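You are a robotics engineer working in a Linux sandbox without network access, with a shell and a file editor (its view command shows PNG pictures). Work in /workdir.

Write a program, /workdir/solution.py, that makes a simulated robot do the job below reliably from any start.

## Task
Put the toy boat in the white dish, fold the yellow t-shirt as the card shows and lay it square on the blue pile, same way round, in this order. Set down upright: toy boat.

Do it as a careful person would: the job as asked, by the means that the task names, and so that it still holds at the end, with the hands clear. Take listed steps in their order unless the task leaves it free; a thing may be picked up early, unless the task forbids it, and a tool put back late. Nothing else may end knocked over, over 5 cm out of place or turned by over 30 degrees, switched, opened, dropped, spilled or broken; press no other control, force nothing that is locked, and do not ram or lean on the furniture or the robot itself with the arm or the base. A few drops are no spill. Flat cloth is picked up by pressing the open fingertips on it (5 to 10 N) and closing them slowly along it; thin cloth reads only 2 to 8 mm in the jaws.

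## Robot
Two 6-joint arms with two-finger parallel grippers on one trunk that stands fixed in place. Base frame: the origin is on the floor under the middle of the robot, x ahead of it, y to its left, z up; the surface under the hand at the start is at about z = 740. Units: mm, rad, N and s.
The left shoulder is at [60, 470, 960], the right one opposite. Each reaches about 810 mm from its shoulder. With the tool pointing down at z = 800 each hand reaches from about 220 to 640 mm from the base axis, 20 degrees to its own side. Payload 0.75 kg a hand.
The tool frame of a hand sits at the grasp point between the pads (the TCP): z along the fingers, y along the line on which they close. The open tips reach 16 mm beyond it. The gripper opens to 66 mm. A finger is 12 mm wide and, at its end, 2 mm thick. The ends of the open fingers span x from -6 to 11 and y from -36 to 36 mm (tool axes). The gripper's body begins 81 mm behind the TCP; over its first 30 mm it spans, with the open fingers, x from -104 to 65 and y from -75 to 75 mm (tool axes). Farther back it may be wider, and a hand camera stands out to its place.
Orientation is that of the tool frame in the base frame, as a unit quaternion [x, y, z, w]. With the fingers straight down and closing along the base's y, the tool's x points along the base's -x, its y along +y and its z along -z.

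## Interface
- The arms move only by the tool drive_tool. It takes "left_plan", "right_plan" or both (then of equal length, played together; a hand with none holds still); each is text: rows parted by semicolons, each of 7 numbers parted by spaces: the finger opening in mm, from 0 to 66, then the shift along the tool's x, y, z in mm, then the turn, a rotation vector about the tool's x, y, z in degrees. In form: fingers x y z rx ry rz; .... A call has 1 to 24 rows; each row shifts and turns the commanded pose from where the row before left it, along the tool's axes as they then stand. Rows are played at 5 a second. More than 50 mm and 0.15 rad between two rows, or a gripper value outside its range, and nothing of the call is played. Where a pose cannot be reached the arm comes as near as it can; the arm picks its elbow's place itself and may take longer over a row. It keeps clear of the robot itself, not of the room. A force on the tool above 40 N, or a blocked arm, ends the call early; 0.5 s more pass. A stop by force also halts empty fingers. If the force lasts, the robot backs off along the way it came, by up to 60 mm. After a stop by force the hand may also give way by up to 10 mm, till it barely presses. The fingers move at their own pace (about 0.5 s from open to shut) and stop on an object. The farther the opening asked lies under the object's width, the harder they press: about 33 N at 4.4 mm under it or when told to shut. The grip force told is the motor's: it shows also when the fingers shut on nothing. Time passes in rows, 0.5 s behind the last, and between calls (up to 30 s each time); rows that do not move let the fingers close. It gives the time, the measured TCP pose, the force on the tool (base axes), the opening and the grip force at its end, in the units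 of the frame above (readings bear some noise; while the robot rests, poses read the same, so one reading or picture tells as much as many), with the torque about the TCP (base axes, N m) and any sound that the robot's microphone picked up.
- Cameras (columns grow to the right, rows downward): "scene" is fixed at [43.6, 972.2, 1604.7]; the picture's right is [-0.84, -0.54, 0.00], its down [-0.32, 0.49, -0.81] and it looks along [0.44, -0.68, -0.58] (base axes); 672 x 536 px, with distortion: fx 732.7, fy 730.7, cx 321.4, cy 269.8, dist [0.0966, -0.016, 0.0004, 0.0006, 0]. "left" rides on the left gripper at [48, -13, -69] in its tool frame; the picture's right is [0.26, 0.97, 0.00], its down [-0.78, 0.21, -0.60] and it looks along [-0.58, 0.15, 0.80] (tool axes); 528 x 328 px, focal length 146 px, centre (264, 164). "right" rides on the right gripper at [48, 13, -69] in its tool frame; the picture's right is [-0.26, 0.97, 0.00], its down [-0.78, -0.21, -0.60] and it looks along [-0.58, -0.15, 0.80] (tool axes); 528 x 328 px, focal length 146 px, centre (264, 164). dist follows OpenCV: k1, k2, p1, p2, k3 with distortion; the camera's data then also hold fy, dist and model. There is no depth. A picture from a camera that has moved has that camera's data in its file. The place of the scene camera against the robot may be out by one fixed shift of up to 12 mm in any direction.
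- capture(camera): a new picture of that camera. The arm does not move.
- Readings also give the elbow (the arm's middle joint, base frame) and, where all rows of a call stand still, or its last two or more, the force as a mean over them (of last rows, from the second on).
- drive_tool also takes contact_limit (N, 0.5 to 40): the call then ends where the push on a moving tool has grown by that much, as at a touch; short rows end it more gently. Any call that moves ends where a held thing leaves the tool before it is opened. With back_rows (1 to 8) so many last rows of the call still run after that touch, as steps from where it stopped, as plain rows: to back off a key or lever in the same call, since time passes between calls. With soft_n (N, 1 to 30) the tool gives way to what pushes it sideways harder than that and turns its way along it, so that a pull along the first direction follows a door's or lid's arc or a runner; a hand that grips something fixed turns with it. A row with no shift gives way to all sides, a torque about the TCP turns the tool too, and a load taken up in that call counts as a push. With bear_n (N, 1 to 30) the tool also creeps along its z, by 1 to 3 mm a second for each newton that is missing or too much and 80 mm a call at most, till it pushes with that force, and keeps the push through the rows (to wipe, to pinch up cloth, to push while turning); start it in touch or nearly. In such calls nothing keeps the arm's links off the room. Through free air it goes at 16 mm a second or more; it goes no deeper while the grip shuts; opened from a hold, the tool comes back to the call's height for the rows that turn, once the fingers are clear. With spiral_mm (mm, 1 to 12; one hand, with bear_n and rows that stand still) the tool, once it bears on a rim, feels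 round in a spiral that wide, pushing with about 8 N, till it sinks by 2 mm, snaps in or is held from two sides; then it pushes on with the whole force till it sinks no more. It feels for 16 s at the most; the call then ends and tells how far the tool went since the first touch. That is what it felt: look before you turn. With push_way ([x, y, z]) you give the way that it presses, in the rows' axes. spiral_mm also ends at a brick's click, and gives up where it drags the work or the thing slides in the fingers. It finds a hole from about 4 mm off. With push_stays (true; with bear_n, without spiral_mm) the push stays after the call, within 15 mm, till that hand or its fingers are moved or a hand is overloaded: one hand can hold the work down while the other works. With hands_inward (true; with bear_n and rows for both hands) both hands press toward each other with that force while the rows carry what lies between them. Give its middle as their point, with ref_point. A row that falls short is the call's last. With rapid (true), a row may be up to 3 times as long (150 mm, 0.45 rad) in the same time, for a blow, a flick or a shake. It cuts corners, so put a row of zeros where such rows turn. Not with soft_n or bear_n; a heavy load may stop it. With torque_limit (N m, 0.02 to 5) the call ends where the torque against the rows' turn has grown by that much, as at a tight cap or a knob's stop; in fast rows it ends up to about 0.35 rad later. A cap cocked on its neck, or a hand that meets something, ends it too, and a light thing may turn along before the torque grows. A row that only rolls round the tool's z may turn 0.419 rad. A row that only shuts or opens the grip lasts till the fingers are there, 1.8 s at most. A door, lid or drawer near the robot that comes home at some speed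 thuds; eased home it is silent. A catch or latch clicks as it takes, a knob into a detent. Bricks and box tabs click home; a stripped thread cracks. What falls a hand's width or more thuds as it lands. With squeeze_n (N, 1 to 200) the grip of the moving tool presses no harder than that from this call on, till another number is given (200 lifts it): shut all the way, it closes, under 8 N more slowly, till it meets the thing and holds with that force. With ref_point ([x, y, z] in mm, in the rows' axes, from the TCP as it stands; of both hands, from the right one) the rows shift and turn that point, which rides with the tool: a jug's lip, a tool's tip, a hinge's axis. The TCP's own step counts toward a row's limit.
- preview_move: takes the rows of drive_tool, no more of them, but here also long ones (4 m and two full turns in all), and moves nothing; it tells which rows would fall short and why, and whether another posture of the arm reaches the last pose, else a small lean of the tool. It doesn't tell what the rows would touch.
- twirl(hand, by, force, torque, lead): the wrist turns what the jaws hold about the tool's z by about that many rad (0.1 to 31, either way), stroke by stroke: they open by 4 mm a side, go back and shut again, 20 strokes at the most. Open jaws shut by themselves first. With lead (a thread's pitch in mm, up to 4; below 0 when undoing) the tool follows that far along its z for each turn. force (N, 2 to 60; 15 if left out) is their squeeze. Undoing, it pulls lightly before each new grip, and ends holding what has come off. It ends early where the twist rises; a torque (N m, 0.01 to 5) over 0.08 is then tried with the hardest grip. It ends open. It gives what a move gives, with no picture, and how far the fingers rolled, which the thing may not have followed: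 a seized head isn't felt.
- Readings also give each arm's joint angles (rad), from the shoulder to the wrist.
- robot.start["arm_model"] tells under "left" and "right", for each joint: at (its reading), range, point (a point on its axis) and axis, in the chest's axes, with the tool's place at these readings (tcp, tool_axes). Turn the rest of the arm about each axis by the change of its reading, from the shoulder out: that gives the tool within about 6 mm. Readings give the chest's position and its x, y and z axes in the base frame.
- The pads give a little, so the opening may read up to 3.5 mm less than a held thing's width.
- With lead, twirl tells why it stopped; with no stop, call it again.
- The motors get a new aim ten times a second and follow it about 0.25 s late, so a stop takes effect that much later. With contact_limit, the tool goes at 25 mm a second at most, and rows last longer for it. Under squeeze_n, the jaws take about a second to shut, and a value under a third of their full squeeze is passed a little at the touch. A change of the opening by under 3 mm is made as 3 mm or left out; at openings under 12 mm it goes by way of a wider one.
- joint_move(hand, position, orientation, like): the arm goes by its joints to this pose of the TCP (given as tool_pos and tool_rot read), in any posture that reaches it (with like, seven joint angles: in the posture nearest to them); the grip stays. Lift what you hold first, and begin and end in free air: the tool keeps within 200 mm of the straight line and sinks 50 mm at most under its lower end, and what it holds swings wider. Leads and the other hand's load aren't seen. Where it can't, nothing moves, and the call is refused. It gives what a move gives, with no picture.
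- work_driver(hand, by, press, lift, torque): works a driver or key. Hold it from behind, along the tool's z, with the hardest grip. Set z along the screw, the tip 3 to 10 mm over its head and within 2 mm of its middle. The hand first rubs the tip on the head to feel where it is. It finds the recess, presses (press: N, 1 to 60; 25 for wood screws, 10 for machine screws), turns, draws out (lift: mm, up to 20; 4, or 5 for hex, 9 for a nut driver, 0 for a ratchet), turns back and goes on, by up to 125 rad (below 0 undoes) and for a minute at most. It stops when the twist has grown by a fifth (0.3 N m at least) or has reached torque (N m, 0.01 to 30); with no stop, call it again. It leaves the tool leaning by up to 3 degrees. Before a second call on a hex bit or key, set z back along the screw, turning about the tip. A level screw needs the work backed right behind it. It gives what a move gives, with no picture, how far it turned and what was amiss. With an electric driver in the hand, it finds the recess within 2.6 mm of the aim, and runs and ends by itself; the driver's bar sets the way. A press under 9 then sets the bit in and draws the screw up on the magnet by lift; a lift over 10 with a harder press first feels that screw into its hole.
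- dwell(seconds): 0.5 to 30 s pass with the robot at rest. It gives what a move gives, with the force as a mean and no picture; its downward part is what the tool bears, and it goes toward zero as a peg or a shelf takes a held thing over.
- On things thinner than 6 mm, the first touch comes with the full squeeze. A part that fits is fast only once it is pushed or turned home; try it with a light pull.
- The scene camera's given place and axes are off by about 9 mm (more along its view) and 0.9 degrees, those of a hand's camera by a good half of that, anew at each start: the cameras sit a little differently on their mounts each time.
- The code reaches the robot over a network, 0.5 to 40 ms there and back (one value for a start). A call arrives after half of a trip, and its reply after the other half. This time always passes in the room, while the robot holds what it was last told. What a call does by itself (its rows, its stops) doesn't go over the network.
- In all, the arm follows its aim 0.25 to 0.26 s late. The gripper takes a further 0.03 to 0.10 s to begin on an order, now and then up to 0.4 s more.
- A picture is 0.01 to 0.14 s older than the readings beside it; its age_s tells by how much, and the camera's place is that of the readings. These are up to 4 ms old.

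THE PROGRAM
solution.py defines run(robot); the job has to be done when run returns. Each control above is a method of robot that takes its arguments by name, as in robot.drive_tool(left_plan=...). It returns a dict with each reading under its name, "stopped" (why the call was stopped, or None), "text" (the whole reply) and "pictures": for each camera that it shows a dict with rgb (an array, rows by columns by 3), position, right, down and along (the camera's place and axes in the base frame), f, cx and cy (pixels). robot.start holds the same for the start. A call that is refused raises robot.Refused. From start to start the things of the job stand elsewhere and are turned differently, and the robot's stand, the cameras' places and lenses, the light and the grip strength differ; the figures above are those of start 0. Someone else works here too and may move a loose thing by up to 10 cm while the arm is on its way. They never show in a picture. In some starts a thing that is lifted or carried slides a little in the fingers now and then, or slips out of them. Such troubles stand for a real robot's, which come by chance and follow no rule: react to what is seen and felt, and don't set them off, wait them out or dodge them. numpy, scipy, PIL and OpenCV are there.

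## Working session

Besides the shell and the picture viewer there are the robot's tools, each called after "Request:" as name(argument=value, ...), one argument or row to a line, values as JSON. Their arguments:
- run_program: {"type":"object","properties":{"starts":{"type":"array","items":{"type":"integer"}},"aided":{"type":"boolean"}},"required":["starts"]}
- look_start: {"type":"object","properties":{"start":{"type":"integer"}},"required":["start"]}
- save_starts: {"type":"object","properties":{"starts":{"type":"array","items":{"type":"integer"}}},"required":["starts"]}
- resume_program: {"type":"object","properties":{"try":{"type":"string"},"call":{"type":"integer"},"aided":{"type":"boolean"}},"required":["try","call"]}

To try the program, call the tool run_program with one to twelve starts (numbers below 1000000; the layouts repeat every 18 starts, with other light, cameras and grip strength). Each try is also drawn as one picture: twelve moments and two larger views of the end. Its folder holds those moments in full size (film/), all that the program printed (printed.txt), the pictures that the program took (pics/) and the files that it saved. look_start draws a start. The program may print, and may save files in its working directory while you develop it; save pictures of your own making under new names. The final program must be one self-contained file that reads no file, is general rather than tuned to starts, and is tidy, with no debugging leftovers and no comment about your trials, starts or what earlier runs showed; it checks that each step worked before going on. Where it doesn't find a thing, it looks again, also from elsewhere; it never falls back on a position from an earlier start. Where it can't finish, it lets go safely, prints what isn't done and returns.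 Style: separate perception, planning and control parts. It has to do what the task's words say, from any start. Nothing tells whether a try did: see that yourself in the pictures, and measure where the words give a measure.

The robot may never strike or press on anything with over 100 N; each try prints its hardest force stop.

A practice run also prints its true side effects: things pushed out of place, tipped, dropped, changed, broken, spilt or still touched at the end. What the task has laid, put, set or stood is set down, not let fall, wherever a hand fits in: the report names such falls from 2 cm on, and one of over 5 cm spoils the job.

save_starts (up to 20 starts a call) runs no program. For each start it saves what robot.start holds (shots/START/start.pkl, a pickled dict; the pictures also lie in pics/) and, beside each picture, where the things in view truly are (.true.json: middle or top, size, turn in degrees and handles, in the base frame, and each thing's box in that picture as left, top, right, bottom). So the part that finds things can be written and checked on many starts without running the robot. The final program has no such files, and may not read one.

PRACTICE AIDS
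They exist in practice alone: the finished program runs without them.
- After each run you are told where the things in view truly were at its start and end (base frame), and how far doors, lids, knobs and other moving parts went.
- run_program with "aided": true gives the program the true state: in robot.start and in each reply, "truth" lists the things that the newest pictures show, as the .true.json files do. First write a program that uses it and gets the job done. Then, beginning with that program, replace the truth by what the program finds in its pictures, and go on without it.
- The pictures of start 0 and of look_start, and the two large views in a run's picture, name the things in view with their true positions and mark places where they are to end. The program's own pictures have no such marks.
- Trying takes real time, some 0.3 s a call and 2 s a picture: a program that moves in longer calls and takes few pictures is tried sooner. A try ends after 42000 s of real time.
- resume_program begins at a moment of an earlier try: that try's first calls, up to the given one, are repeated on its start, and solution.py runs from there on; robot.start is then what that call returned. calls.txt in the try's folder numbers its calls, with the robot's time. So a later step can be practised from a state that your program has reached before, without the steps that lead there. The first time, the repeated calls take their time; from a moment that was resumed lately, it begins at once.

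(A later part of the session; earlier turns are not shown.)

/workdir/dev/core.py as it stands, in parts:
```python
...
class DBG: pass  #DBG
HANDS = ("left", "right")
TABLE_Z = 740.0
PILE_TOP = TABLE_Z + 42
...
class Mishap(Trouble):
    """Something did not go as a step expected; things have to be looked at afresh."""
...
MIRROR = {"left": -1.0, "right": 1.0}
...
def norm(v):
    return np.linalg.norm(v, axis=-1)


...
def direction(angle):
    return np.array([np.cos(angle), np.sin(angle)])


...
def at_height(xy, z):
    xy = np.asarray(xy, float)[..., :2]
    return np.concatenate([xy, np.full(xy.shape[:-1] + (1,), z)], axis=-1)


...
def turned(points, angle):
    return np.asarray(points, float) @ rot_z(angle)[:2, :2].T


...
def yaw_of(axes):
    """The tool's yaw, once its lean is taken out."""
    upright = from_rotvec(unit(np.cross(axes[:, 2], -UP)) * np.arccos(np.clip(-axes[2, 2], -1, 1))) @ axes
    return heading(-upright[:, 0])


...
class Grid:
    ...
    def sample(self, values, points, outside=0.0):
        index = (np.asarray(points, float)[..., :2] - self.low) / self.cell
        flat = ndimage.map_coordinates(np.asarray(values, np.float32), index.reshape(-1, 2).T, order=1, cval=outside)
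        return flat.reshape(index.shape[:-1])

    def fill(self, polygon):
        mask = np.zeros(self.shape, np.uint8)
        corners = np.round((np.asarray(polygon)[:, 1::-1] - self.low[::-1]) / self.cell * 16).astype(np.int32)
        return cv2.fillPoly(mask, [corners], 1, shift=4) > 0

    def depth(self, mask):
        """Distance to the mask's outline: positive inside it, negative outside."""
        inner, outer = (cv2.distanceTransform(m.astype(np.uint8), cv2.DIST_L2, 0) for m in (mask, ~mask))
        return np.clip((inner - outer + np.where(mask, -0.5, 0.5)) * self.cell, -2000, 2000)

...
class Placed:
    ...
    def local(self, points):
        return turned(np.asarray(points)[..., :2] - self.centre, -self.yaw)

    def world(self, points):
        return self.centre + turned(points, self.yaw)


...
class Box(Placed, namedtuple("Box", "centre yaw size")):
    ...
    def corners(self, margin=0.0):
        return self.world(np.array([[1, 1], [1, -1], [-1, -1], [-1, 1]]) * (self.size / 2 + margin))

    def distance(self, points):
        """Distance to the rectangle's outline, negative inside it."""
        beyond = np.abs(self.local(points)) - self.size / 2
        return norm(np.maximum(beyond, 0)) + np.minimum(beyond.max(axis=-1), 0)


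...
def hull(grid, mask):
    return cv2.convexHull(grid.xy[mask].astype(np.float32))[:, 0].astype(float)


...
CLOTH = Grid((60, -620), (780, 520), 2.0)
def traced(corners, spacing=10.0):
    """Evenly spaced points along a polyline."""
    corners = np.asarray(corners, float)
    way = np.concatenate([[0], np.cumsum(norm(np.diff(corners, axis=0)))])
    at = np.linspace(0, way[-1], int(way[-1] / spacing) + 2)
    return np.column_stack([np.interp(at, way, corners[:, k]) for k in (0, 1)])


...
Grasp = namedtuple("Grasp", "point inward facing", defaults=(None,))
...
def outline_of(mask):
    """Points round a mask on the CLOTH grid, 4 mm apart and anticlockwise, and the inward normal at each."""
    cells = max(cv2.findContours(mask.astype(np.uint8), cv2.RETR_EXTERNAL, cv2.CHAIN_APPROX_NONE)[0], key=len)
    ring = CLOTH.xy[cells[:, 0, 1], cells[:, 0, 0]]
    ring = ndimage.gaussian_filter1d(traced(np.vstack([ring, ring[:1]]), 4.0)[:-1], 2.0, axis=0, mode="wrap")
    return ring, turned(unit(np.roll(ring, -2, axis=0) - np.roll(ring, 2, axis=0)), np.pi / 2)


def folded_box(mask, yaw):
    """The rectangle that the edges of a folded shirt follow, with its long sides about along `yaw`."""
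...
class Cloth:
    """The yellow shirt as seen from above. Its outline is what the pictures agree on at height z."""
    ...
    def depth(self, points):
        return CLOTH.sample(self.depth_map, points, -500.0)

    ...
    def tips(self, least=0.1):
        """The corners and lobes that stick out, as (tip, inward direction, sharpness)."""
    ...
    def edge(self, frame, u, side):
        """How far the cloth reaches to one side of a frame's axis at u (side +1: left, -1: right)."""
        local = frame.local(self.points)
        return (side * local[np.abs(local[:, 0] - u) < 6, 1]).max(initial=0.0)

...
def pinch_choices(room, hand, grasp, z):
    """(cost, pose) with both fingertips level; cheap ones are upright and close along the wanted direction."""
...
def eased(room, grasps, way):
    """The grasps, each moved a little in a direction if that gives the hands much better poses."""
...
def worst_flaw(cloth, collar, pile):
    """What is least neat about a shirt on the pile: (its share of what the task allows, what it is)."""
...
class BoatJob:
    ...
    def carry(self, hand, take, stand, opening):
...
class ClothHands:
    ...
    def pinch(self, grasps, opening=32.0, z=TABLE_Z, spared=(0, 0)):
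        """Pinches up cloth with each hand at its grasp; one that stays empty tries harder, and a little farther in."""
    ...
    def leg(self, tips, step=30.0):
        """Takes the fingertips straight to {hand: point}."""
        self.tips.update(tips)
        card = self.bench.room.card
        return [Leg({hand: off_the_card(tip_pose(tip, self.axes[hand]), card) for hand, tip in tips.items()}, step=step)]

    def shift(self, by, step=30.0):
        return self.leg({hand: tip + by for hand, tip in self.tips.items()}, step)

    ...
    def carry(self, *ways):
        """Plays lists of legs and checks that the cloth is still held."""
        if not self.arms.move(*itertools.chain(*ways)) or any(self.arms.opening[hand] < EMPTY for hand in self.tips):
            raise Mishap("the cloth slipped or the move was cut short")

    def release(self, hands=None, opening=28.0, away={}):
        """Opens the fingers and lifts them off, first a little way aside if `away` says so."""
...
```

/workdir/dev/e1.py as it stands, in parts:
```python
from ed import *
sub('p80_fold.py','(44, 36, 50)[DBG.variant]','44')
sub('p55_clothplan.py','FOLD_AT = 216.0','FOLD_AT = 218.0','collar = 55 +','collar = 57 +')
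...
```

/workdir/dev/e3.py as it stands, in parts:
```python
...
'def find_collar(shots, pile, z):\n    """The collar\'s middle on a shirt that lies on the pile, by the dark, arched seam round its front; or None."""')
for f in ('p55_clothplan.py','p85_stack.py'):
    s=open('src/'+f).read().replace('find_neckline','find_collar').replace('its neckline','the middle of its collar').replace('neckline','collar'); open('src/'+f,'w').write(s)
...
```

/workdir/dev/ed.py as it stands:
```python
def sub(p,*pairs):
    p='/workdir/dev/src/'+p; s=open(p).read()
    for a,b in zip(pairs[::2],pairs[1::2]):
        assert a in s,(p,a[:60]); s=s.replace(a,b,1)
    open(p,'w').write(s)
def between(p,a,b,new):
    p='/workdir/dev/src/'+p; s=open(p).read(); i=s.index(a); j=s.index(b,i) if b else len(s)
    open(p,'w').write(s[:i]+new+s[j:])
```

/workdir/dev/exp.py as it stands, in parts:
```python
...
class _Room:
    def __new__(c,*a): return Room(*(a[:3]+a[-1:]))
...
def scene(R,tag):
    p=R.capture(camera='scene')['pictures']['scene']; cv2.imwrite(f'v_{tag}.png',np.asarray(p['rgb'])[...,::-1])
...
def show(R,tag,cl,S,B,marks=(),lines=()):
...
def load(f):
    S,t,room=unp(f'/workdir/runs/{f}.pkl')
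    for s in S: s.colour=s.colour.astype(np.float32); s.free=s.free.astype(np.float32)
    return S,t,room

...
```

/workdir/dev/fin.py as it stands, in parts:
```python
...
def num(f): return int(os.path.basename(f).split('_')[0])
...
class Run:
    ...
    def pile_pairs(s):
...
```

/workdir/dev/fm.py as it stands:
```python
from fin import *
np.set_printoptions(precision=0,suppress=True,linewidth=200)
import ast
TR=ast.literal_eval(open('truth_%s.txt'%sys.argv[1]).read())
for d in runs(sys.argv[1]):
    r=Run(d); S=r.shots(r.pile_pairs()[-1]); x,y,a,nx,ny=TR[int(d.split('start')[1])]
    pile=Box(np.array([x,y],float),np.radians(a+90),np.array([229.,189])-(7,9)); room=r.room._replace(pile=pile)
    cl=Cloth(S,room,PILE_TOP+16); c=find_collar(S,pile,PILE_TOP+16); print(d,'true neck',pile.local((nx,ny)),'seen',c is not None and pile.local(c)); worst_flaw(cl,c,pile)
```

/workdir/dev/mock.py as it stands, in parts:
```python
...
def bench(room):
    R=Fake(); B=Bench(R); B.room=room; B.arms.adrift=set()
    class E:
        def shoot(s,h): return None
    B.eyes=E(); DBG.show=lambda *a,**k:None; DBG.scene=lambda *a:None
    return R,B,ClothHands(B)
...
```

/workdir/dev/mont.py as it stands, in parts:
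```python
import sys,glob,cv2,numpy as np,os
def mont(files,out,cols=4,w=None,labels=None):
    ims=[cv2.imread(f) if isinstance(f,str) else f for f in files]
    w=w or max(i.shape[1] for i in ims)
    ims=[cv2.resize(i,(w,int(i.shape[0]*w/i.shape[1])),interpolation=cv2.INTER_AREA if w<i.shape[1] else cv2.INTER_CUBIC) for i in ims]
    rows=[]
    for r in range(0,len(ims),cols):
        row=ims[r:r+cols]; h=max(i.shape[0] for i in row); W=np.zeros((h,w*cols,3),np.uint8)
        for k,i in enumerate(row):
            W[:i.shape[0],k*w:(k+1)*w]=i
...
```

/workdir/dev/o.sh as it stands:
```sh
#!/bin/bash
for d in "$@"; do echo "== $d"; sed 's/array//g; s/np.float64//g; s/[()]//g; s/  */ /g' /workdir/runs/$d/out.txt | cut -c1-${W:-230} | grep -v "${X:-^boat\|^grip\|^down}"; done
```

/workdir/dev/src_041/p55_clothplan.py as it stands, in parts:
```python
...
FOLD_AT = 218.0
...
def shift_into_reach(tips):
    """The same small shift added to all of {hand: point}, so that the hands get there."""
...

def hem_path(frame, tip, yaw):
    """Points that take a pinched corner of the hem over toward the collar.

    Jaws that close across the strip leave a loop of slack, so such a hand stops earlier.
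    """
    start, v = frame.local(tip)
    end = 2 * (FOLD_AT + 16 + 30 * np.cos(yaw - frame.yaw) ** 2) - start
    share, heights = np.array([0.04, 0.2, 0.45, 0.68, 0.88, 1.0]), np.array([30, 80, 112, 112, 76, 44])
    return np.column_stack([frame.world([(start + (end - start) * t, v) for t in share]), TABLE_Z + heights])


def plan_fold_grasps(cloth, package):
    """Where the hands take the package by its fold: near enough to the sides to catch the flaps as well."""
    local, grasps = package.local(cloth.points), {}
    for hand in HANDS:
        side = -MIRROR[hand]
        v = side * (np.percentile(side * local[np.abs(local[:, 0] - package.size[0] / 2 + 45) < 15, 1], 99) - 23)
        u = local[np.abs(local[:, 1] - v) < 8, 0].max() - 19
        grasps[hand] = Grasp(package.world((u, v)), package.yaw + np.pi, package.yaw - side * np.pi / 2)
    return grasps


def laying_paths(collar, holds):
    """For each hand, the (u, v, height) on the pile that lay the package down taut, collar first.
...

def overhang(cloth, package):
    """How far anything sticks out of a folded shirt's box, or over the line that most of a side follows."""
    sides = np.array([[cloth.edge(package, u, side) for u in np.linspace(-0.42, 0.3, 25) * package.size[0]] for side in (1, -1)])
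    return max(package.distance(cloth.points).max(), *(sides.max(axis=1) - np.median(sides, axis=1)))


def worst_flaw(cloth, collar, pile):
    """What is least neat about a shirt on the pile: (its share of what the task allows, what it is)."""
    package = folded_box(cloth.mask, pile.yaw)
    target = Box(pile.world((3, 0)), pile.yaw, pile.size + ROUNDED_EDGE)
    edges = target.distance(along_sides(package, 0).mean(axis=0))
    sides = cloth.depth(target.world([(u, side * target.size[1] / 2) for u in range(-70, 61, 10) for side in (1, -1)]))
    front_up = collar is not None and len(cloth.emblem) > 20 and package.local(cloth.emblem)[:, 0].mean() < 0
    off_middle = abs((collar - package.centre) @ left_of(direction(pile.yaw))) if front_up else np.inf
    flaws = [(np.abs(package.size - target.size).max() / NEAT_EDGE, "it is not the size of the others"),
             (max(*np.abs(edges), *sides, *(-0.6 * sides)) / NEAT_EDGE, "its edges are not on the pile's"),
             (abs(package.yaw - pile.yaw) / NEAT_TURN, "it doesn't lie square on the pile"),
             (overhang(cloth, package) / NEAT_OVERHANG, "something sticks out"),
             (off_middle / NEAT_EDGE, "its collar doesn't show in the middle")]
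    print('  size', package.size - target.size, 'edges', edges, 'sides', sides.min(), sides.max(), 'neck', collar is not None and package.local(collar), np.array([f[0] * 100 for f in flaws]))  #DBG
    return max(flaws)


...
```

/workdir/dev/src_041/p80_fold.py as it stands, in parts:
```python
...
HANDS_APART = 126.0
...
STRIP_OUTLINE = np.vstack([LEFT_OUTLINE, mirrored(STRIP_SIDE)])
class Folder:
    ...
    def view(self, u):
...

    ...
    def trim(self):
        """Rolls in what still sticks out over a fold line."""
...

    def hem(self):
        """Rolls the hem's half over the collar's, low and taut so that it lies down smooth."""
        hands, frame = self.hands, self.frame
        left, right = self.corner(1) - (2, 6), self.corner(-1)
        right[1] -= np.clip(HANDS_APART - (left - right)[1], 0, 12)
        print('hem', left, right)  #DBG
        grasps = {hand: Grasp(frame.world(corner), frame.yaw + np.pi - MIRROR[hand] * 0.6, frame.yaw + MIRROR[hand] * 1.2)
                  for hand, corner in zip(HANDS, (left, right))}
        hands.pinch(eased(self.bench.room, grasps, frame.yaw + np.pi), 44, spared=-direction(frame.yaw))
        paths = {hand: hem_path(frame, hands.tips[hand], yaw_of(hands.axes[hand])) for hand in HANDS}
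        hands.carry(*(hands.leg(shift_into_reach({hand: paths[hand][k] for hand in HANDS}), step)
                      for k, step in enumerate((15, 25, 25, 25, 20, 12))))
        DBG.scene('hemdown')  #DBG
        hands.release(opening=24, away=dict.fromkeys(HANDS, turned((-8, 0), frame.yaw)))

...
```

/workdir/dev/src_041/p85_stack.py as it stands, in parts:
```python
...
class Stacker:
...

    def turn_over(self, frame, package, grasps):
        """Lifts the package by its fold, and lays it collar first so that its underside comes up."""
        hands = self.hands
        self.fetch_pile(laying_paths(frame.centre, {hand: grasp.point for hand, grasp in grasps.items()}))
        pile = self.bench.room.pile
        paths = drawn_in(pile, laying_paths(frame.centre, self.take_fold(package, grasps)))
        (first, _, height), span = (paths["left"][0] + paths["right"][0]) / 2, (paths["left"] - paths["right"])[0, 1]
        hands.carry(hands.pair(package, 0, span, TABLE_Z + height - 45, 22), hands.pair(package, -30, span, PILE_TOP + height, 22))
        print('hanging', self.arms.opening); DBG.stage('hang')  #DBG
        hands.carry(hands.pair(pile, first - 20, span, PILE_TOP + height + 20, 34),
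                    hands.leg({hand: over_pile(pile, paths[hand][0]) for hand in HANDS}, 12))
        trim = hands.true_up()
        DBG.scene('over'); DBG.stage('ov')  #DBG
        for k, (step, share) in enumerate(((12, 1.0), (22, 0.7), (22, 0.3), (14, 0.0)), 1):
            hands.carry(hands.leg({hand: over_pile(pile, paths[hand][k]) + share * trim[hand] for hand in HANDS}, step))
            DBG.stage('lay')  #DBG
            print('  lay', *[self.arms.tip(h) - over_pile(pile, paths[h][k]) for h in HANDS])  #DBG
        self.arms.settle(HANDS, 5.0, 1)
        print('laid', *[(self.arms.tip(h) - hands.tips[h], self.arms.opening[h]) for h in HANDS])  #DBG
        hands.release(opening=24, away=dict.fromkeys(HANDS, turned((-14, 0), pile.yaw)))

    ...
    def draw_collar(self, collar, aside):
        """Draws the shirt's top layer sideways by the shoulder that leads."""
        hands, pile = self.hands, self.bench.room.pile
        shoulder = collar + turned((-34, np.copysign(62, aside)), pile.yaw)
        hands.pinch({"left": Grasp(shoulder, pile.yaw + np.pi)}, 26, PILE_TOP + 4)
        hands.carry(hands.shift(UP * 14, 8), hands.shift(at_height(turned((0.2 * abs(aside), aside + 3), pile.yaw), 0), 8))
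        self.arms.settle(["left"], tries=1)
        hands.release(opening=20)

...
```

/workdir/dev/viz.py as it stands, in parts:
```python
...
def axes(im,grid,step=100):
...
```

View /tmp/m.png

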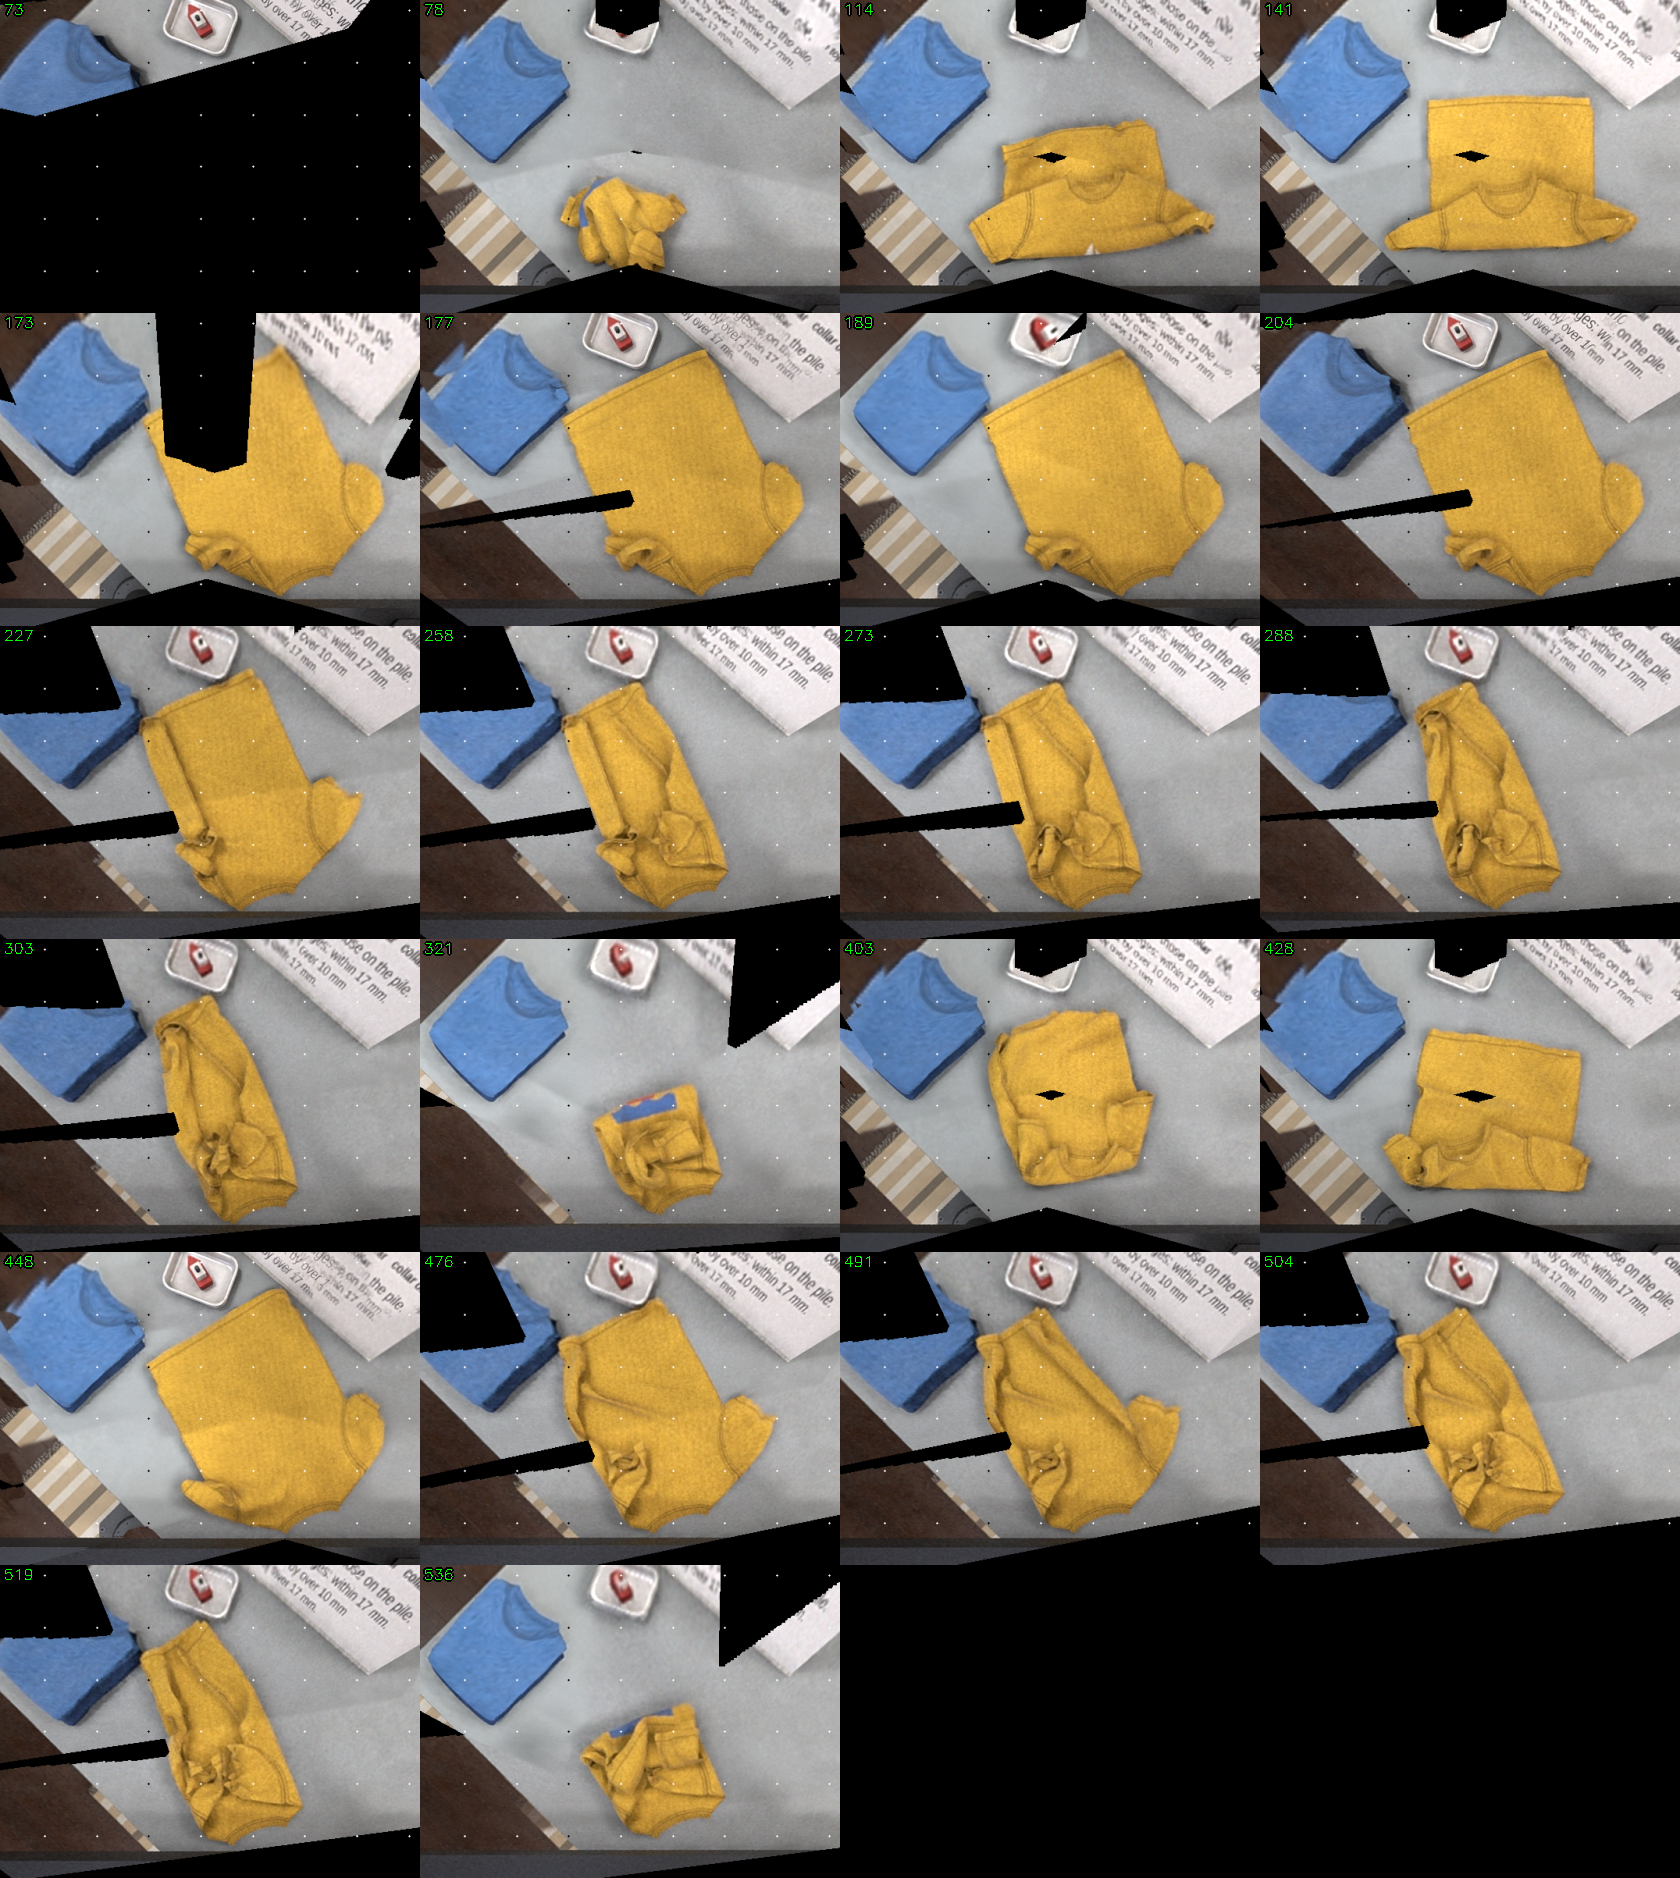

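```bash
cd /workdir/dev; PYTHONPATH=. python3 - <<'E'
from ed import *
between('p55_clothplan.py','def hem_path(','def plan_fold_grasps','''def hem_path(frame, tip, yaw, drawn):
    """Points that take a pinched corner of the hem, which has been `drawn` nearer before, over toward the collar.

    Jaws that close across the strip leave a loop of slack, so such a hand stops earlier.
    The path bears left, as the pinch has pushed the strip to the right.
    """
    start, v = frame.local(tip)
    end = 2 * (FOLD_AT + 18 + 23 * np.cos(yaw - frame.yaw) ** 2) - start - drawn
    share, heights = np.array([0.04, 0.2, 0.45, 0.68, 0.88, 1.0]), np.array([30, 80, 112, 112, 76, 44])
    return np.column_stack([frame.world([(start + (end - start) * t, v + 7 * np.sqrt(t)) for t in share]), TABLE_Z + heights])


def plumb_point(frame, tips):
    """The place on the collar that will hang straight under the fold, once the hem has been let go at {hand: tip}.

    On the side where it lies slacker, a pinch of the fold gathers less of the collar's half.
    """
    return frame.world((0, 0.35 * (frame.local(tips["right"]) - frame.local(tips["left"]))[0] - 3))


''')
between('p55_clothplan.py','def overhang(','def worst_flaw','''def overhang(cloth, package):
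    """How far anything sticks out of a folded shirt's box, over the line that most of a side follows, or over a notch in it."""
    sides = np.array([[cloth.edge(package, u, side) for u in np.linspace(-0.42, 0.3, 25) * package.size[0]] for side in (1, -1)])
    ring = outline_of(cloth.mask)[0]
    u, v = package.local(ring).T
    notches = CLOTH.sample(CLOTH.depth(CLOTH.fill(hull(CLOTH, cloth.mask))), ring[(u > -50) & (np.abs(v) > 66)])
    return max(package.distance(cloth.points).max(), *(sides.max(axis=1) - np.median(sides, axis=1)), *notches)


''')
between('p80_fold.py','    def hem(self):',None,'''    def take_hem(self):
        """Pinches the hem as near to its corners as the hands get; gives by how much they fall short."""
        frame = self.frame
        left, right = self.corner(1) - (2, 6), self.corner(-1)
        right[1] -= np.clip(HANDS_APART - (left - right)[1], 0, 12)
        print('hem', left, right)  #DBG
        wanted = {hand: Grasp(frame.world(corner), frame.yaw + np.pi - MIRROR[hand] * 0.6, frame.yaw + MIRROR[hand] * 1.2)
                  for hand, corner in zip(HANDS, (left, right))}
        grasps = eased(self.bench.room, wanted, frame.yaw + np.pi)
        self.hands.pinch(grasps, 44, spared=-direction(frame.yaw))
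        return max(norm(grasps[hand].point - wanted[hand].point) for hand in HANDS)

    def draw_hem(self, by):
        """Draws the held hem toward the collar and lets go; gives how far the corner at each hand has come."""
        hands, before = self.hands, {hand: self.corner(-MIRROR[hand]) for hand in HANDS}
        hands.carry(*(hands.shift(at_height(-share * by * direction(self.frame.yaw), rise), 12)
                      for share, rise in ((0.1, 16), (0.8, 0), (0.1, -6))))
        hands.release(opening=24)
        self.cloth = Cloth(self.view(280), self.bench.room, TABLE_Z + 10)
        DBG.show('drawn', self.cloth, [self.frame.world(self.corner(s)) for s in (1, -1)], [self.frame.world(STRIP_OUTLINE)])  #DBG
        return {hand: (before[hand] - self.corner(-MIRROR[hand]))[0] for hand in HANDS}

    def hem(self):
        """Rolls the hem's half over the collar's, low and taut so that it lies down smooth; gives the plumb point."""
        hands, frame, drawn = self.hands, self.frame, dict.fromkeys(HANDS, 0.0)
        short = self.take_hem()
        if short > 30:
            drawn = self.draw_hem(short + 20)
            self.take_hem()
        paths = {hand: hem_path(frame, hands.tips[hand], yaw_of(hands.axes[hand]), drawn[hand]) for hand in HANDS}
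        hands.carry(*(hands.leg(shift_into_reach({hand: paths[hand][k] for hand in HANDS}), step)
                      for k, step in enumerate((15, 25, 25, 25, 20, 12))))
        DBG.scene('hemdown'); print('drawn', short, drawn, 'ends', *[frame.local(hands.tips[h]) for h in HANDS])  #DBG
        collar = plumb_point(frame, hands.tips)
        hands.release(opening=24, away=dict.fromkeys(HANDS, turned((-8, 0), frame.yaw)))
        return collar

    def package(self):
        """The folded shirt's box, which points from the collar to the fold, and the grasps to lift it by."""
        cloth = Cloth(self.view(50) + self.view(150), self.bench.room, TABLE_Z + 16)
        box = folded_box(cloth.mask, self.frame.yaw)
        grasps = plan_fold_grasps(cloth, box)
        print('package', box, round(np.degrees(box.yaw - self.frame.yaw), 1), [self.frame.local(g.point) for g in grasps.values()])  #DBG
        DBG.show('package', cloth, [g.point for g in grasps.values()], [traced(np.vstack([box.corners(), box.corners()[:1]]))])  #DBG
        if np.abs(box.size - self.bench.room.pile.size - (-15, 10)).max() > 45:
            raise Mishap("the shirt has not folded to the right size")
        return box, grasps

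    def run(self):
        self.sides()
        self.trim()
        return self.hem(), *self.package()


''')
sub('p85_stack.py','def turn_over(self, frame, package, grasps):','def turn_over(self, collar, package, grasps):',
'laying_paths(frame.centre, {hand','laying_paths(collar, {hand','laying_paths(frame.centre, self.take_fold','laying_paths(collar, self.take_fold',
'''        shoulder = collar + turned((-34, np.copysign(62, aside)), pile.yaw)
        hands.pinch({"left": Grasp(shoulder, pile.yaw + np.pi)}, 26, PILE_TOP + 4)
''','''        shoulder = collar + turned((-34, np.copysign(62, aside)), pile.yaw)
        hands.pinch({"left": Grasp(shoulder, pile.yaw + np.pi)}, 26, PILE_TOP + 4)
''')
E
cat > t98.py <<'E'
from fin import *
r=Run('041_start166'); print(r.room.pile, r.room.card, r.room.dish)
print(open('/workdir/runs/041_start166/calls.txt').read().split('\n')[318:404])
print([num(p[0]) for p in r.pile_pairs()])
p=r.room.pile
for v in (62,-62): print(len(pinch_choices(r.room,'left',Grasp(p.world((50,v)),p.yaw+np.pi),786)))
E
python3 build.py; python3 t98.py
```

```text
Box(centre=array([537.40777588, 133.48651123]), yaw=np.float64(-0.7517029837584115), size=array([211.29693604, 181.37713623])) Box(centre=array([ 724.86226419, -311.39280114]), yaw=np.float64(-0.7196591919223384), size=array([170.        , 447.74688671])) Box(centre=array([647.5, -90. ]), yaw=np.float64(1.2566370614359172), size=array([121.,  96.]))
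['319 404.5 s drive_tool', '320 407.2 s drive_tool', '321 410.2 s drive_tool', '322 411.7 s drive_tool', '323 411.7 s capture', '324 413.2 s drive_tool', '325 413.2 s capture', '326 415.2 s drive_tool', '327 415.2 s capture', '328 416.6 s drive_tool', '329 416.6 s capture', '330 418.0 s drive_tool', '331 418.1 s capture', '332 419.4 s drive_tool', '333 419.5 s capture', '334 420.9 s drive_tool', '335 420.9 s capture', '336 422.3 s drive_tool', '337 422.3 s capture', '338 426.2 s drive_tool', '339 427.1 s drive_tool', '340 427.9 s drive_tool', '341 428.8 s drive_tool', '342 430.1 s drive_tool', '343 431.8 s drive_tool', '344 434.6 s drive_tool', '345 438.8 s drive_tool', '346 443.9 s drive_tool', '347 446.0 s drive_tool', '348 446.8 s drive_tool', '349 447.5 s joint_move', '350 449.6 s drive_tool', '351 449.7 s capture', '352 451.0 s drive_tool', '353 451.1 s capture', '354 452.5 s drive_tool', '355 452.5 s capture', '356 453.9 s drive_tool', '357 453.9 s capture', '358 455.5 s drive_tool', '359 456.2 s joint_move', '360 458.0 s drive_tool', '361 458.0 s capture', '362 458.1 s capture', '363 459.8 s drive_tool', '364 459.9 s capture', '365 459.9 s capture', '366 462.8 s drive_tool', '367 463.7 s drive_tool', '368 464.5 s drive_tool', '369 465.4 s drive_tool', '370 466.8 s drive_tool', '371 468.3 s drive_tool', '372 472.4 s drive_tool', '373 473.1 s drive_tool', '374 473.9 s drive_tool', '375 474.7 s drive_tool', '376 475.6 s drive_tool', '377 476.3 s drive_tool', '378 481.6 s drive_tool', '379 483.4 s drive_tool', '380 484.1 s drive_tool', '381 484.9 s joint_move', '382 485.7 s drive_tool', '383 486.4 s joint_move', '384 488.4 s drive_tool', '385 488.4 s capture', '386 488.5 s capture', '387 490.4 s drive_tool', '388 490.4 s capture', '389 490.4 s capture', '390 493.0 s drive_tool',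 '391 493.9 s drive_tool', '392 494.7 s drive_tool', '393 495.6 s drive_tool', '394 497.0 s drive_tool', '395 498.5 s drive_tool', '396 503.7 s drive_tool', '397 508.5 s drive_tool', '398 511.1 s drive_tool', '399 512.0 s drive_tool', '400 512.8 s joint_move', '401 513.7 s drive_tool', '402 514.5 s joint_move', '403 516.6 s drive_tool', '404 516.6 s capture']
[189, 193, 325, 363, 367, 371, 375, 392, 396, 540, 590, 617, 621, 625, 635, 639, 647, 651, 660, 664, 685, 689, 1166, 1202, 1228]
77
97
```

```bash
cd /workdir/dev; python3 fm.py 041; for r in 038 039 040; do W=260 ./o.sh ${r}_start148 | grep -E "^==|pile|size|laid"; done; W=260 ./o.sh 036_start130 035_start112| grep -E "^==|pile|size|laid|JUDGE|again"
```

```text
041_start156 true neck [105.   4.] seen [76.  1.]
  size [-5.  0.] edges [ -1. -18.   1.  13.] sides -6.474126 3.3610244 neck [88.  3.] [18. 72.  6. 38.  8.]
041_start157 true neck [113.  13.] seen [109.  13.]
  size [-4. 12.] edges [ 5. -1.  7. -3.] sides -3.0924652 9.358349 neck [104.  17.] [ 49.  37.  19. 145.  55.]
041_start158 true neck [107.  16.] seen [76. 14.]
  size [-10.  -4.] edges [ -2. -11.  -2.   1.] sides -5.84842 1.3352916 neck [79. 15.] [38. 43. 10. 23. 56.]
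041_start159 true neck [95. 10.] seen [71. 10.]
  size [-17.   2.] edges [  1. -15.   0.  -3.] sides -13.843522 5.0368466 neck [73. 13.] [70. 59. 24. 52. 39.]
041_start160 true neck [107.  15.] seen [89.  6.]
  size [-6. -8.] edges [ -4. -13.  -4.   7.] sides -8.984568 -1.5321516 neck [96.  2.] [32. 51. 29. 48. 24.]
041_start161 true neck [107.  22.] seen [97. 22.]
  size [-17.  -7.] edges [  4. -11. -12.  -6.] sides -20.466047 7.549598 neck [97.  8.] [67. 49. 36. 52. 56.]
041_start162 true neck [115.  17.] seen [101.  19.]
  size [-14. -13.] edges [ -2. -11. -11.  -3.] sides -17.607851 0.7599196 neck [103.   5.] [54. 45. 53. 20. 57.]
041_start163 true neck [120.   0.] seen [ 94. -59.]
  size [-6. -5.] edges [-60.  -7.  56.   1.] sides -62.53481 57.25579 neck [95. -1.] [ 23. 242.   1.  33.   3.]
041_start164 true neck [120.  10.] seen [102.   6.]
  size [-11.  12.] edges [ 9. -4.  3. -7.] sides -1.6017091 11.227999 neck [98. -3.] [49. 45. 36. 35. 12.]
041_start165 true neck [100.   3.] seen [ 90. -13.]
  size [-10. -12.] edges [-16.  -8.   4.  -2.] sides -20.789837 8.208807 neck [90.  2.] [48. 65. 34. 33. 10.]
041_start166 true neck [104. -15.] seen [ 88. -13.]
  size [-0. 25.] edges [ 24. -15.   2.  15.] sides -3.9340682 24.355902 neck [ 99. -27.] [101.  97.  18.  48.  96.]
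041_start167 true neck [109.  -1.] seen [ 92. -11.]
  size [-5. -8.] edges [-13.  -5.   4.  -0.] sides -16.037737 6.4160266 neck [91.  1.] [33. 51. 21. 33.  8.]
== 038_start148
package Boxcentre=[ 327.2, -196.7], yaw=0.40511209070146353, size=[208.1, 198. ] -9.8 [[201.4, 53. ], [199.2, -84.4]]
pile Boxcentre=[546.2, 141.7], yaw=-0.7828278060804555, size=[218.2, 189.3] [553.0, 143.0, 771.0] -136.0
laid [-2.8, -0.8, -4.1], 4.6 [-2. , -3.1, -5.7], 7.6
[63 t=278.3 r=348] 10pile [[628.0, 127.0, 783.0], [579.0, 83.0, 790.0], [579.0, 153.0, 800.0], [615.0, 147.0, 803.0]] [650.0, 99.0, 783.0] 831.0
[78 t=308.6 r=569] 11pile [[629.0, 127.0, 783.0], [575.0, 76.0, 784.0], [578.0, 155.0, 796.0], [612.0, 143.0, 797.0]] [649.0, 94.0, 783.0] 817.0
== 039_start148
package Boxcentre=[ 327.5, -196.9], yaw=0.40345978007878436, size=[207.1, 197.1] -9.9 [[202.4, 52.8], [199.2, -84.4]]
pile Boxcentre=[546.4, 141.8], yaw=-0.7877413021755211, size=[217.6, 189.3] [553.0, 143.0, 771.0] -136.0
laid [-1.9, -0.9, -4.5], 6.1 [-3.2, -4.1, -7.7], 8.4
[63 t=276.9 r=401] 10pile [[637.0, 135.0, 793.0], [575.0, 83.0, 802.0], [584.0, 136.0, 788.0], [605.0, 128.0, 803.0]] [644.0, 81.0, 783.0] 830.0
== 040_start148
package Boxcentre=[ 326.8, -197.1], yaw=0.40306049260411636, size=[208.2, 197.1] -9.9 [[201.4, 52.9], [198.4, -84.4]]
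pile Boxcentre=[546.8, 141.4], yaw=-0.7869291854992243, size=[219.6, 189.3] [553.0, 143.0, 771.0] -136.0
laid [-2.1, -1.3, -4.3], 6.5 [-2.4, -7.4, -9.8], 7.2
[41 t=277.4 r=537] 03pile [[643.0, 129.0, 786.0], [571.0, 74.0, 792.0], [592.0, 129.0, 790.0], [599.0, 133.0, 801.0]] [651.0, 92.0, 783.0] 830.0
[56 t=311.6 r=731] 04pile [[644.0, 128.0, 784.0], [567.0, 67.0, 784.0], [591.0, 130.0, 786.0], [599.0, 133.0, 793.0]] [652.0, 90.0, 783.0] 818.0
 size [ -9.5 -12.7] edges [ 0.4 -7.8 -14.6 -3.5] sides -20.59572 9.817384 neck [92.3 20.7] [ 50.6 58.5 82. 58.6 130.5]
[91 t=380.5 r=1210] 05pile [[626.0, 96.0, 784.0], [534.0, 45.0, 783.0], [571.0, 109.0, 786.0], [579.0, 107.0, 789.0]] [634.0, 56.0, 782.0] 820.0
 size [-9.6 -9.1] edges [-15.7 -3.1 6.6 -6.5] sides -30.551502 7.3713274 neck [95.5 2.2] [ 38.3 73.3 1.5 106.4 7.9]
== 036_start130
[32 t=23.4 r=48] surveyed Boxcentre=[540.9, 134.5], yaw=-0.7853980302393939, size=[211.1, 179.3] {'name': 'folded blue t-shirt', 'centre': [547.0, 131.0, 771.0], 'size': [189.0, 229.0, 21.0], 'yaw': -133.0, 'tilt': 0, 'foot_top_z': [761.0, 782.0]}
dish Boxcentre=[646.2, -91.2], yaw=1.2566370614359172, size=[121., 96.] [644.0, -90.0, 751.0]
dish Boxcentre=[ 673.8, -100. ], yaw=1.2566370614359172, size=[121., 96.] [672.0, -99.0, 751.0]
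dish Boxcentre=[ 673.8, -100. ], yaw=1.2566370614359172, size=[121., 96.] [672.0, -99.0, 751.0]
dish Boxcentre=[ 673.8, -100. ], yaw=1.2566370614359172, size=[121., 96.] [672.0, -99.0, 751.0]
package Boxcentre=[ 322.5, -197. ], yaw=0.5199305517983822, size=[196.2, 194.8] -0.0 [[193.7, 58. ], [203.7, -78.4]]
pile Boxcentre=[542.2, 140.1], yaw=-0.7427191302660425, size=[214.1, 185.8] [547.0, 142.0, 771.0] -131.0
laid [-2.7, 2.2, -6.6], 3.3 [-2.2, -5.6, -8.2], 7.7
[290 t=373.0 r=3198] 17pile [[659.0, 112.0, 783.0], [536.0, 63.0, 787.0], [511.0, 155.0, 796.0], [600.0, 192.0, 799.0]] [579.0, 51.0, 783.0] 831.0
 size [-9.2 13.1] edges [ -1.9 -16.9 14.9 7.7] sides -14.622715 19.907673 neck False [52.3 79.6 13.9 35. inf]
[290 t=373.0 r=3198] JUDGE 1 inf its collar doesn't show in the middle
Folding the shirt again: its collar doesn't show in the middle
pile Boxcentre=[530.1, 139.2], yaw=-0.7617810887608835, size=[210.3, 211.1] [547.0, 142.0, 771.0] -131.0
[302 t=382.4 r=3206] 18pile [[659.0, 112.0, 783.0], [536.0, 63.0, 787.0], [511.0, 155.0, 796.0], [600.0, 192.0, 799.0]] [579.0, 51.0, 783.0] 831.0
Trying again: the cloth slipped or the move was cut short
pile Boxcentre=[547.3, 145. ], yaw=-0.7409036880201156, size=[213.7, 188.6] [552.0, 147.0, 771.0] -131.0
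Not done: the t-shirt does not lie neatly on the pile dev round limit.
[590 t=753.3 r=5952] pile {'name': 'folded blue t-shirt', 'centre': [552.0, 147.0, 771.0], 'size': [189.0, 229.0, 21.0], 'yaw': -131.0, 'tilt': 0, 'foot_top_z': [761.0, 782.0]}
[591 t=755.2 r=5953] end {'name': 'toy boat', 'centre': [673.0, -98.0, 762.0], 'size': [60.0, 28.0, 35.0], 'yaw': 37.0, 'tilt': 0, 'foot_top_z': [745.0, 780.0]}
== 035_start112
[32 t=22.8 r=47] surveyed Boxcentre=[538.8, 133.8], yaw=-0.7517029837584115, size=[211.1, 181.2] {'name': 'folded blue t-shirt', 'centre': [547.0, 131.0, 771.0], 'size': [189.0, 229.0, 21.0], 'yaw': -133.0, 'tilt': 0, 'foot_top_z': [761.0, 782.0]}
dish Boxcentre=[646.2, -92.5], yaw=1.2566370614359172, size=[121., 96.] [644.0, -90.0, 751.0]
dish Boxcentre=[ 676.2, -100. ], yaw=1.2566370614359172, size=[121., 96.] [673.0, -97.0, 751.0]
dish Boxcentre=[ 675., -100.], yaw=1.2566370614359172, size=[121., 96.] [673.0, -97.0, 751.0]
Not done: the t-shirt does not lie neatly on the pile the shirt would not lie flat.
[267 t=333.6 r=3305] pile {'name': 'folded blue t-shirt', 'centre': [547.0, 131.0, 771.0], 'size': [189.0, 229.0, 21.0], 'yaw': -133.0, 'tilt': 0, 'foot_top_z': [761.0, 782.0]}
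[268 t=335.5 r=3306] end {'name': 'toy boat', 'centre': [678.0, -94.0, 762.0], 'size': [60.0, 28.0, 35.0], 'yaw': 33.0, 'tilt': 0, 'foot_top_z': [745.0, 780.0]}
```

```bash
cd /workdir/dev; cat > t99.py <<'E'
from fin import *
np.set_printoptions(precision=0,suppress=True,linewidth=220)
for o in pickle.load(open('att.pkl','rb')):
    c=Cloth.__new__(Cloth); c.mask=o['m2']; c.points=CLOTH.xy[c.mask]; c.depth_map=CLOTH.depth(c.mask); c.emblem=np.tile(o['pile'].world((-90,0)),(30,1))
    print('%-9s'%o['name'],o['pile'].size,end=''); worst_flaw(c,o['collar'],o['pile'])
E
python3 t99.py; for s in 156 157 158 159 160 161 162 163 164 165 167; do echo $s $(cat ../runs/041_start$s/printed.txt); done
```

```text
144.223   [217. 179.]  size [5. 9.] edges [ 3. -9.  6. 14.] sides -5.4650154 8.531609 neck [97.  8.] [37. 57. 41. 18. 59.]
145.222   [217. 177.]  size [-0. -6.] edges [-3. -5. -3.  5.] sides -14.166845 0.19752091 neck [89. 15.] [24. 34. 13. 53. 68.]
146.233   [225. 181.]  size [-19.  10.] edges [  6.  -6.   4. -13.] sides -18.512758 8.943763 neck [95. 20.] [77. 53.  1. 87. 79.]
147.262   [217. 178.]  size [ -1. -20.] edges [-22.  -4.   1.   3.] sides -26.243183 4.1620026 neck [84. -6.] [81. 86.  5. 37. 28.]
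148.216   [217. 189.]  size [-10. -19.] edges [-18.  -3.  -2.  -9.] sides -36.123657 -0.15982592 neck [102. -26.] [75. 87. 85. 79. 47.]
148.624   [216. 187.]  size [ -8. -13.] edges [-19. -15.   5.   7.] sides -23.233252 8.028917 neck False [53. 76. 55. 37. inf]
148.1013  [214. 194.]  size [ 28. -22.] edges [ -4. -33. -19.  60.] sides -43.404697 -0.69267684 neck False [111. 240.  44. 137.  inf]
148.1603  [215. 192.]  size [  3. -35.] edges [-43. -11.   5.  10.] sides -52.626488 9.05278 neck False [140. 172. 124.  65.  inf]
149.228   [215. 177.]  size [-2. -1.] edges [ 1. -3. -3.  1.] sides -22.794209 4.4624305 neck [92. 25.] [  6.  55.  50.  75. 129.]
150.223   [219. 181.]  size [-10.  -2.] edges [  0. -11.  -2.   1.] sides -10.113579 3.4049857 neck [87. 21.] [40. 44. 17. 51. 92.]
151.242   [217. 177.]  size [-4. 15.] edges [ 11. -18.   2.  12.] sides -20.081345 12.400479 neck [85. 13.] [59. 73. 74. 84. 10.]
151.501   [215. 177.]  size [-1.  8.] edges [ 9. -8. -3.  5.] sides -21.683905 10.008171 neck [83. 10.] [32. 52. 94. 79. 88.]
152.255   [217. 178.]  size [-9. 13.] edges [ 11. -16.   1.   7.] sides -13.108128 10.387291 neck [82. 25.] [ 52.  65.  37.  34. 119.]
153.235   [217. 177.]  size [-3.  5.] edges [ 15.  -4. -11.   0.] sides -22.041649 15.506642 neck [82. 28.] [ 21.  62.  63.  97. 143.]
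153.533   [216. 176.]  size [-3.  0.] edges [ 75.  -5. -74.   2.] sides -80.45625 74.936905 neck [86. -6.] [ 11. 300.  21.  29.  37.]
154.223   [217. 177.]  size [ -1. -14.] edges [ -4. -10.  -9.   9.] sides -15.772163 -1.0497538 neck [81. 21.] [55. 38. 17. 63. 93.]
154.506   [217. 178.]  size [-7. -1.] edges [ -1. -13.  -1.   6.] sides -8.741424 1.7085718 neck [82. -9.] [28. 54. 11. 54. 32.]
155.248   [214. 178.]  size [ 3. -5.] edges [ -0. -15.  -5.  17.] sides -14.245958 3.6402445 neck [84. 15.] [19. 70. 40. 46. 82.]
155.806   [214. 177.]  size [  0. -13.] edges [-5. -6. -8.  6.] sides -12.564088 -3.5880036 neck [81.  0.] [50. 31. 25. 33. 14.]
156.225   [218. 180.]  size [-4.  0.] edges [ 1. -8. -1.  4.] sides -9.17454 1.9030253 neck [87.  1.] [15. 30.  9. 38.  1.]
157.224   [216. 178.]  size [-1. 20.] edges [ 5. -2. 15.  1.] sides -2.9800055 19.328993 neck [103.  27.] [ 80.  77.  37. 157.  82.]
158.234   [218. 178.]  size [ 5. 13.] edges [-0. -5. 13.  9.] sides -5.978818 18.305788 neck [102.  -8.] [53. 73. 57. 42. 70.]
158.470   [218. 177.]  size [-5.  6.] edges [-9. -3. 14. -4.] sides -16.386072 15.789576 neck [ 89. -19.] [ 23.  63.  74.  40. 117.]
158.704   [218. 180.]  size [-6. -3.] edges [ 2. -2. -5. -4.] sides -9.041596 3.2282896 neck [79. 15.] [23. 22.  1. 23. 58.]
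160.318   [218. 177.]  size [-15.  20.] edges [ 15. -24.   5.   9.] sides -1.207816 17.135742 neck [74.  7.] [78. 97. 20. 29. 39.]
160.631   [218. 178.]  size [-4. -5.] edges [-3. -7. -3.  2.] sides -7.4356155 0.9354707 neck [98.  0.] [21. 27. 25. 47. 18.]
161.432   [216. 178.]  size [-10.  -5.] edges [  5.  -6. -11.  -4.] sides -19.016457 8.096986 neck [98.  9.] [40. 46. 29. 45. 56.]
162.266   [216. 177.]  size [ -7. -11.] edges [-3. -0. -8. -7.] sides -11.079066 -1.566726 neck [103.   6.] [43. 31. 38. 20. 47.]
163.237   [215. 178.]  size [-1.  3.] edges [ 0. -6.  3.  6.] sides -9.989707 6.9172444 neck [ 86. -10.] [13. 28.  8. 91. 37.]
163.602   [214. 176.]  size [ 2. -0.] edges [-62.   4.  61.  -2.] sides -63.206097 63.178043 neck [94.  2.] [  8. 253.  17.  33.   1.]
165.236   [218. 178.]  size [ -6. -10.] edges [-12.   1.   1.  -7.] sides -16.533428 5.846142 neck [91.  3.] [41. 47. 38. 33. 11.]
166.321   [219. 184.]  size [-4. -5.] edges [ -6. -19.   2.  15.] sides -12.038282 3.202112 neck [92. -2.] [18. 76. 19. 39.  5.]
166.536   [219. 184.]  size [10. 10.] edges [ 8. -3.  2. 12.] sides -10.540095 10.436612 neck [98. 13.] [40. 49. 54. 75. 84.]
166.1162  [220. 189.]  size [ 4. 11.] edges [ 2. -7.  9. 10.] sides -14.248874 9.064559 neck [ 87. -53.] [ 45.  40.  34. 140. 194.]
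167.225   [218. 177.]  size [-5. -5.] edges [-6. -2.  0. -4.] sides -12.993317 2.4036796 neck [90. 20.] [22. 31.  4. 34. 83.]
156 Done.
157 Done.
158 Folding the shirt again: it doesn't lie square on the pile Folding the shirt again: its collar doesn't show in the middle Done.
159 Done.
160 The dish has been moved. Folding the shirt again: its collar doesn't show in the middle Done.
161 Looking at the shirt again: the cloth slipped or the move was cut short Looking at the shirt again: the cloth slipped or the move was cut short Done.
162 Done.
163 Trying again: the fingers missed the boat Folding the shirt again: something sticks out Done.
164 Trying again: the boat slipped or the move was cut short Folding the shirt again: the cloth slipped or the move was cut short Done.
165 Done.
167 Done.
```

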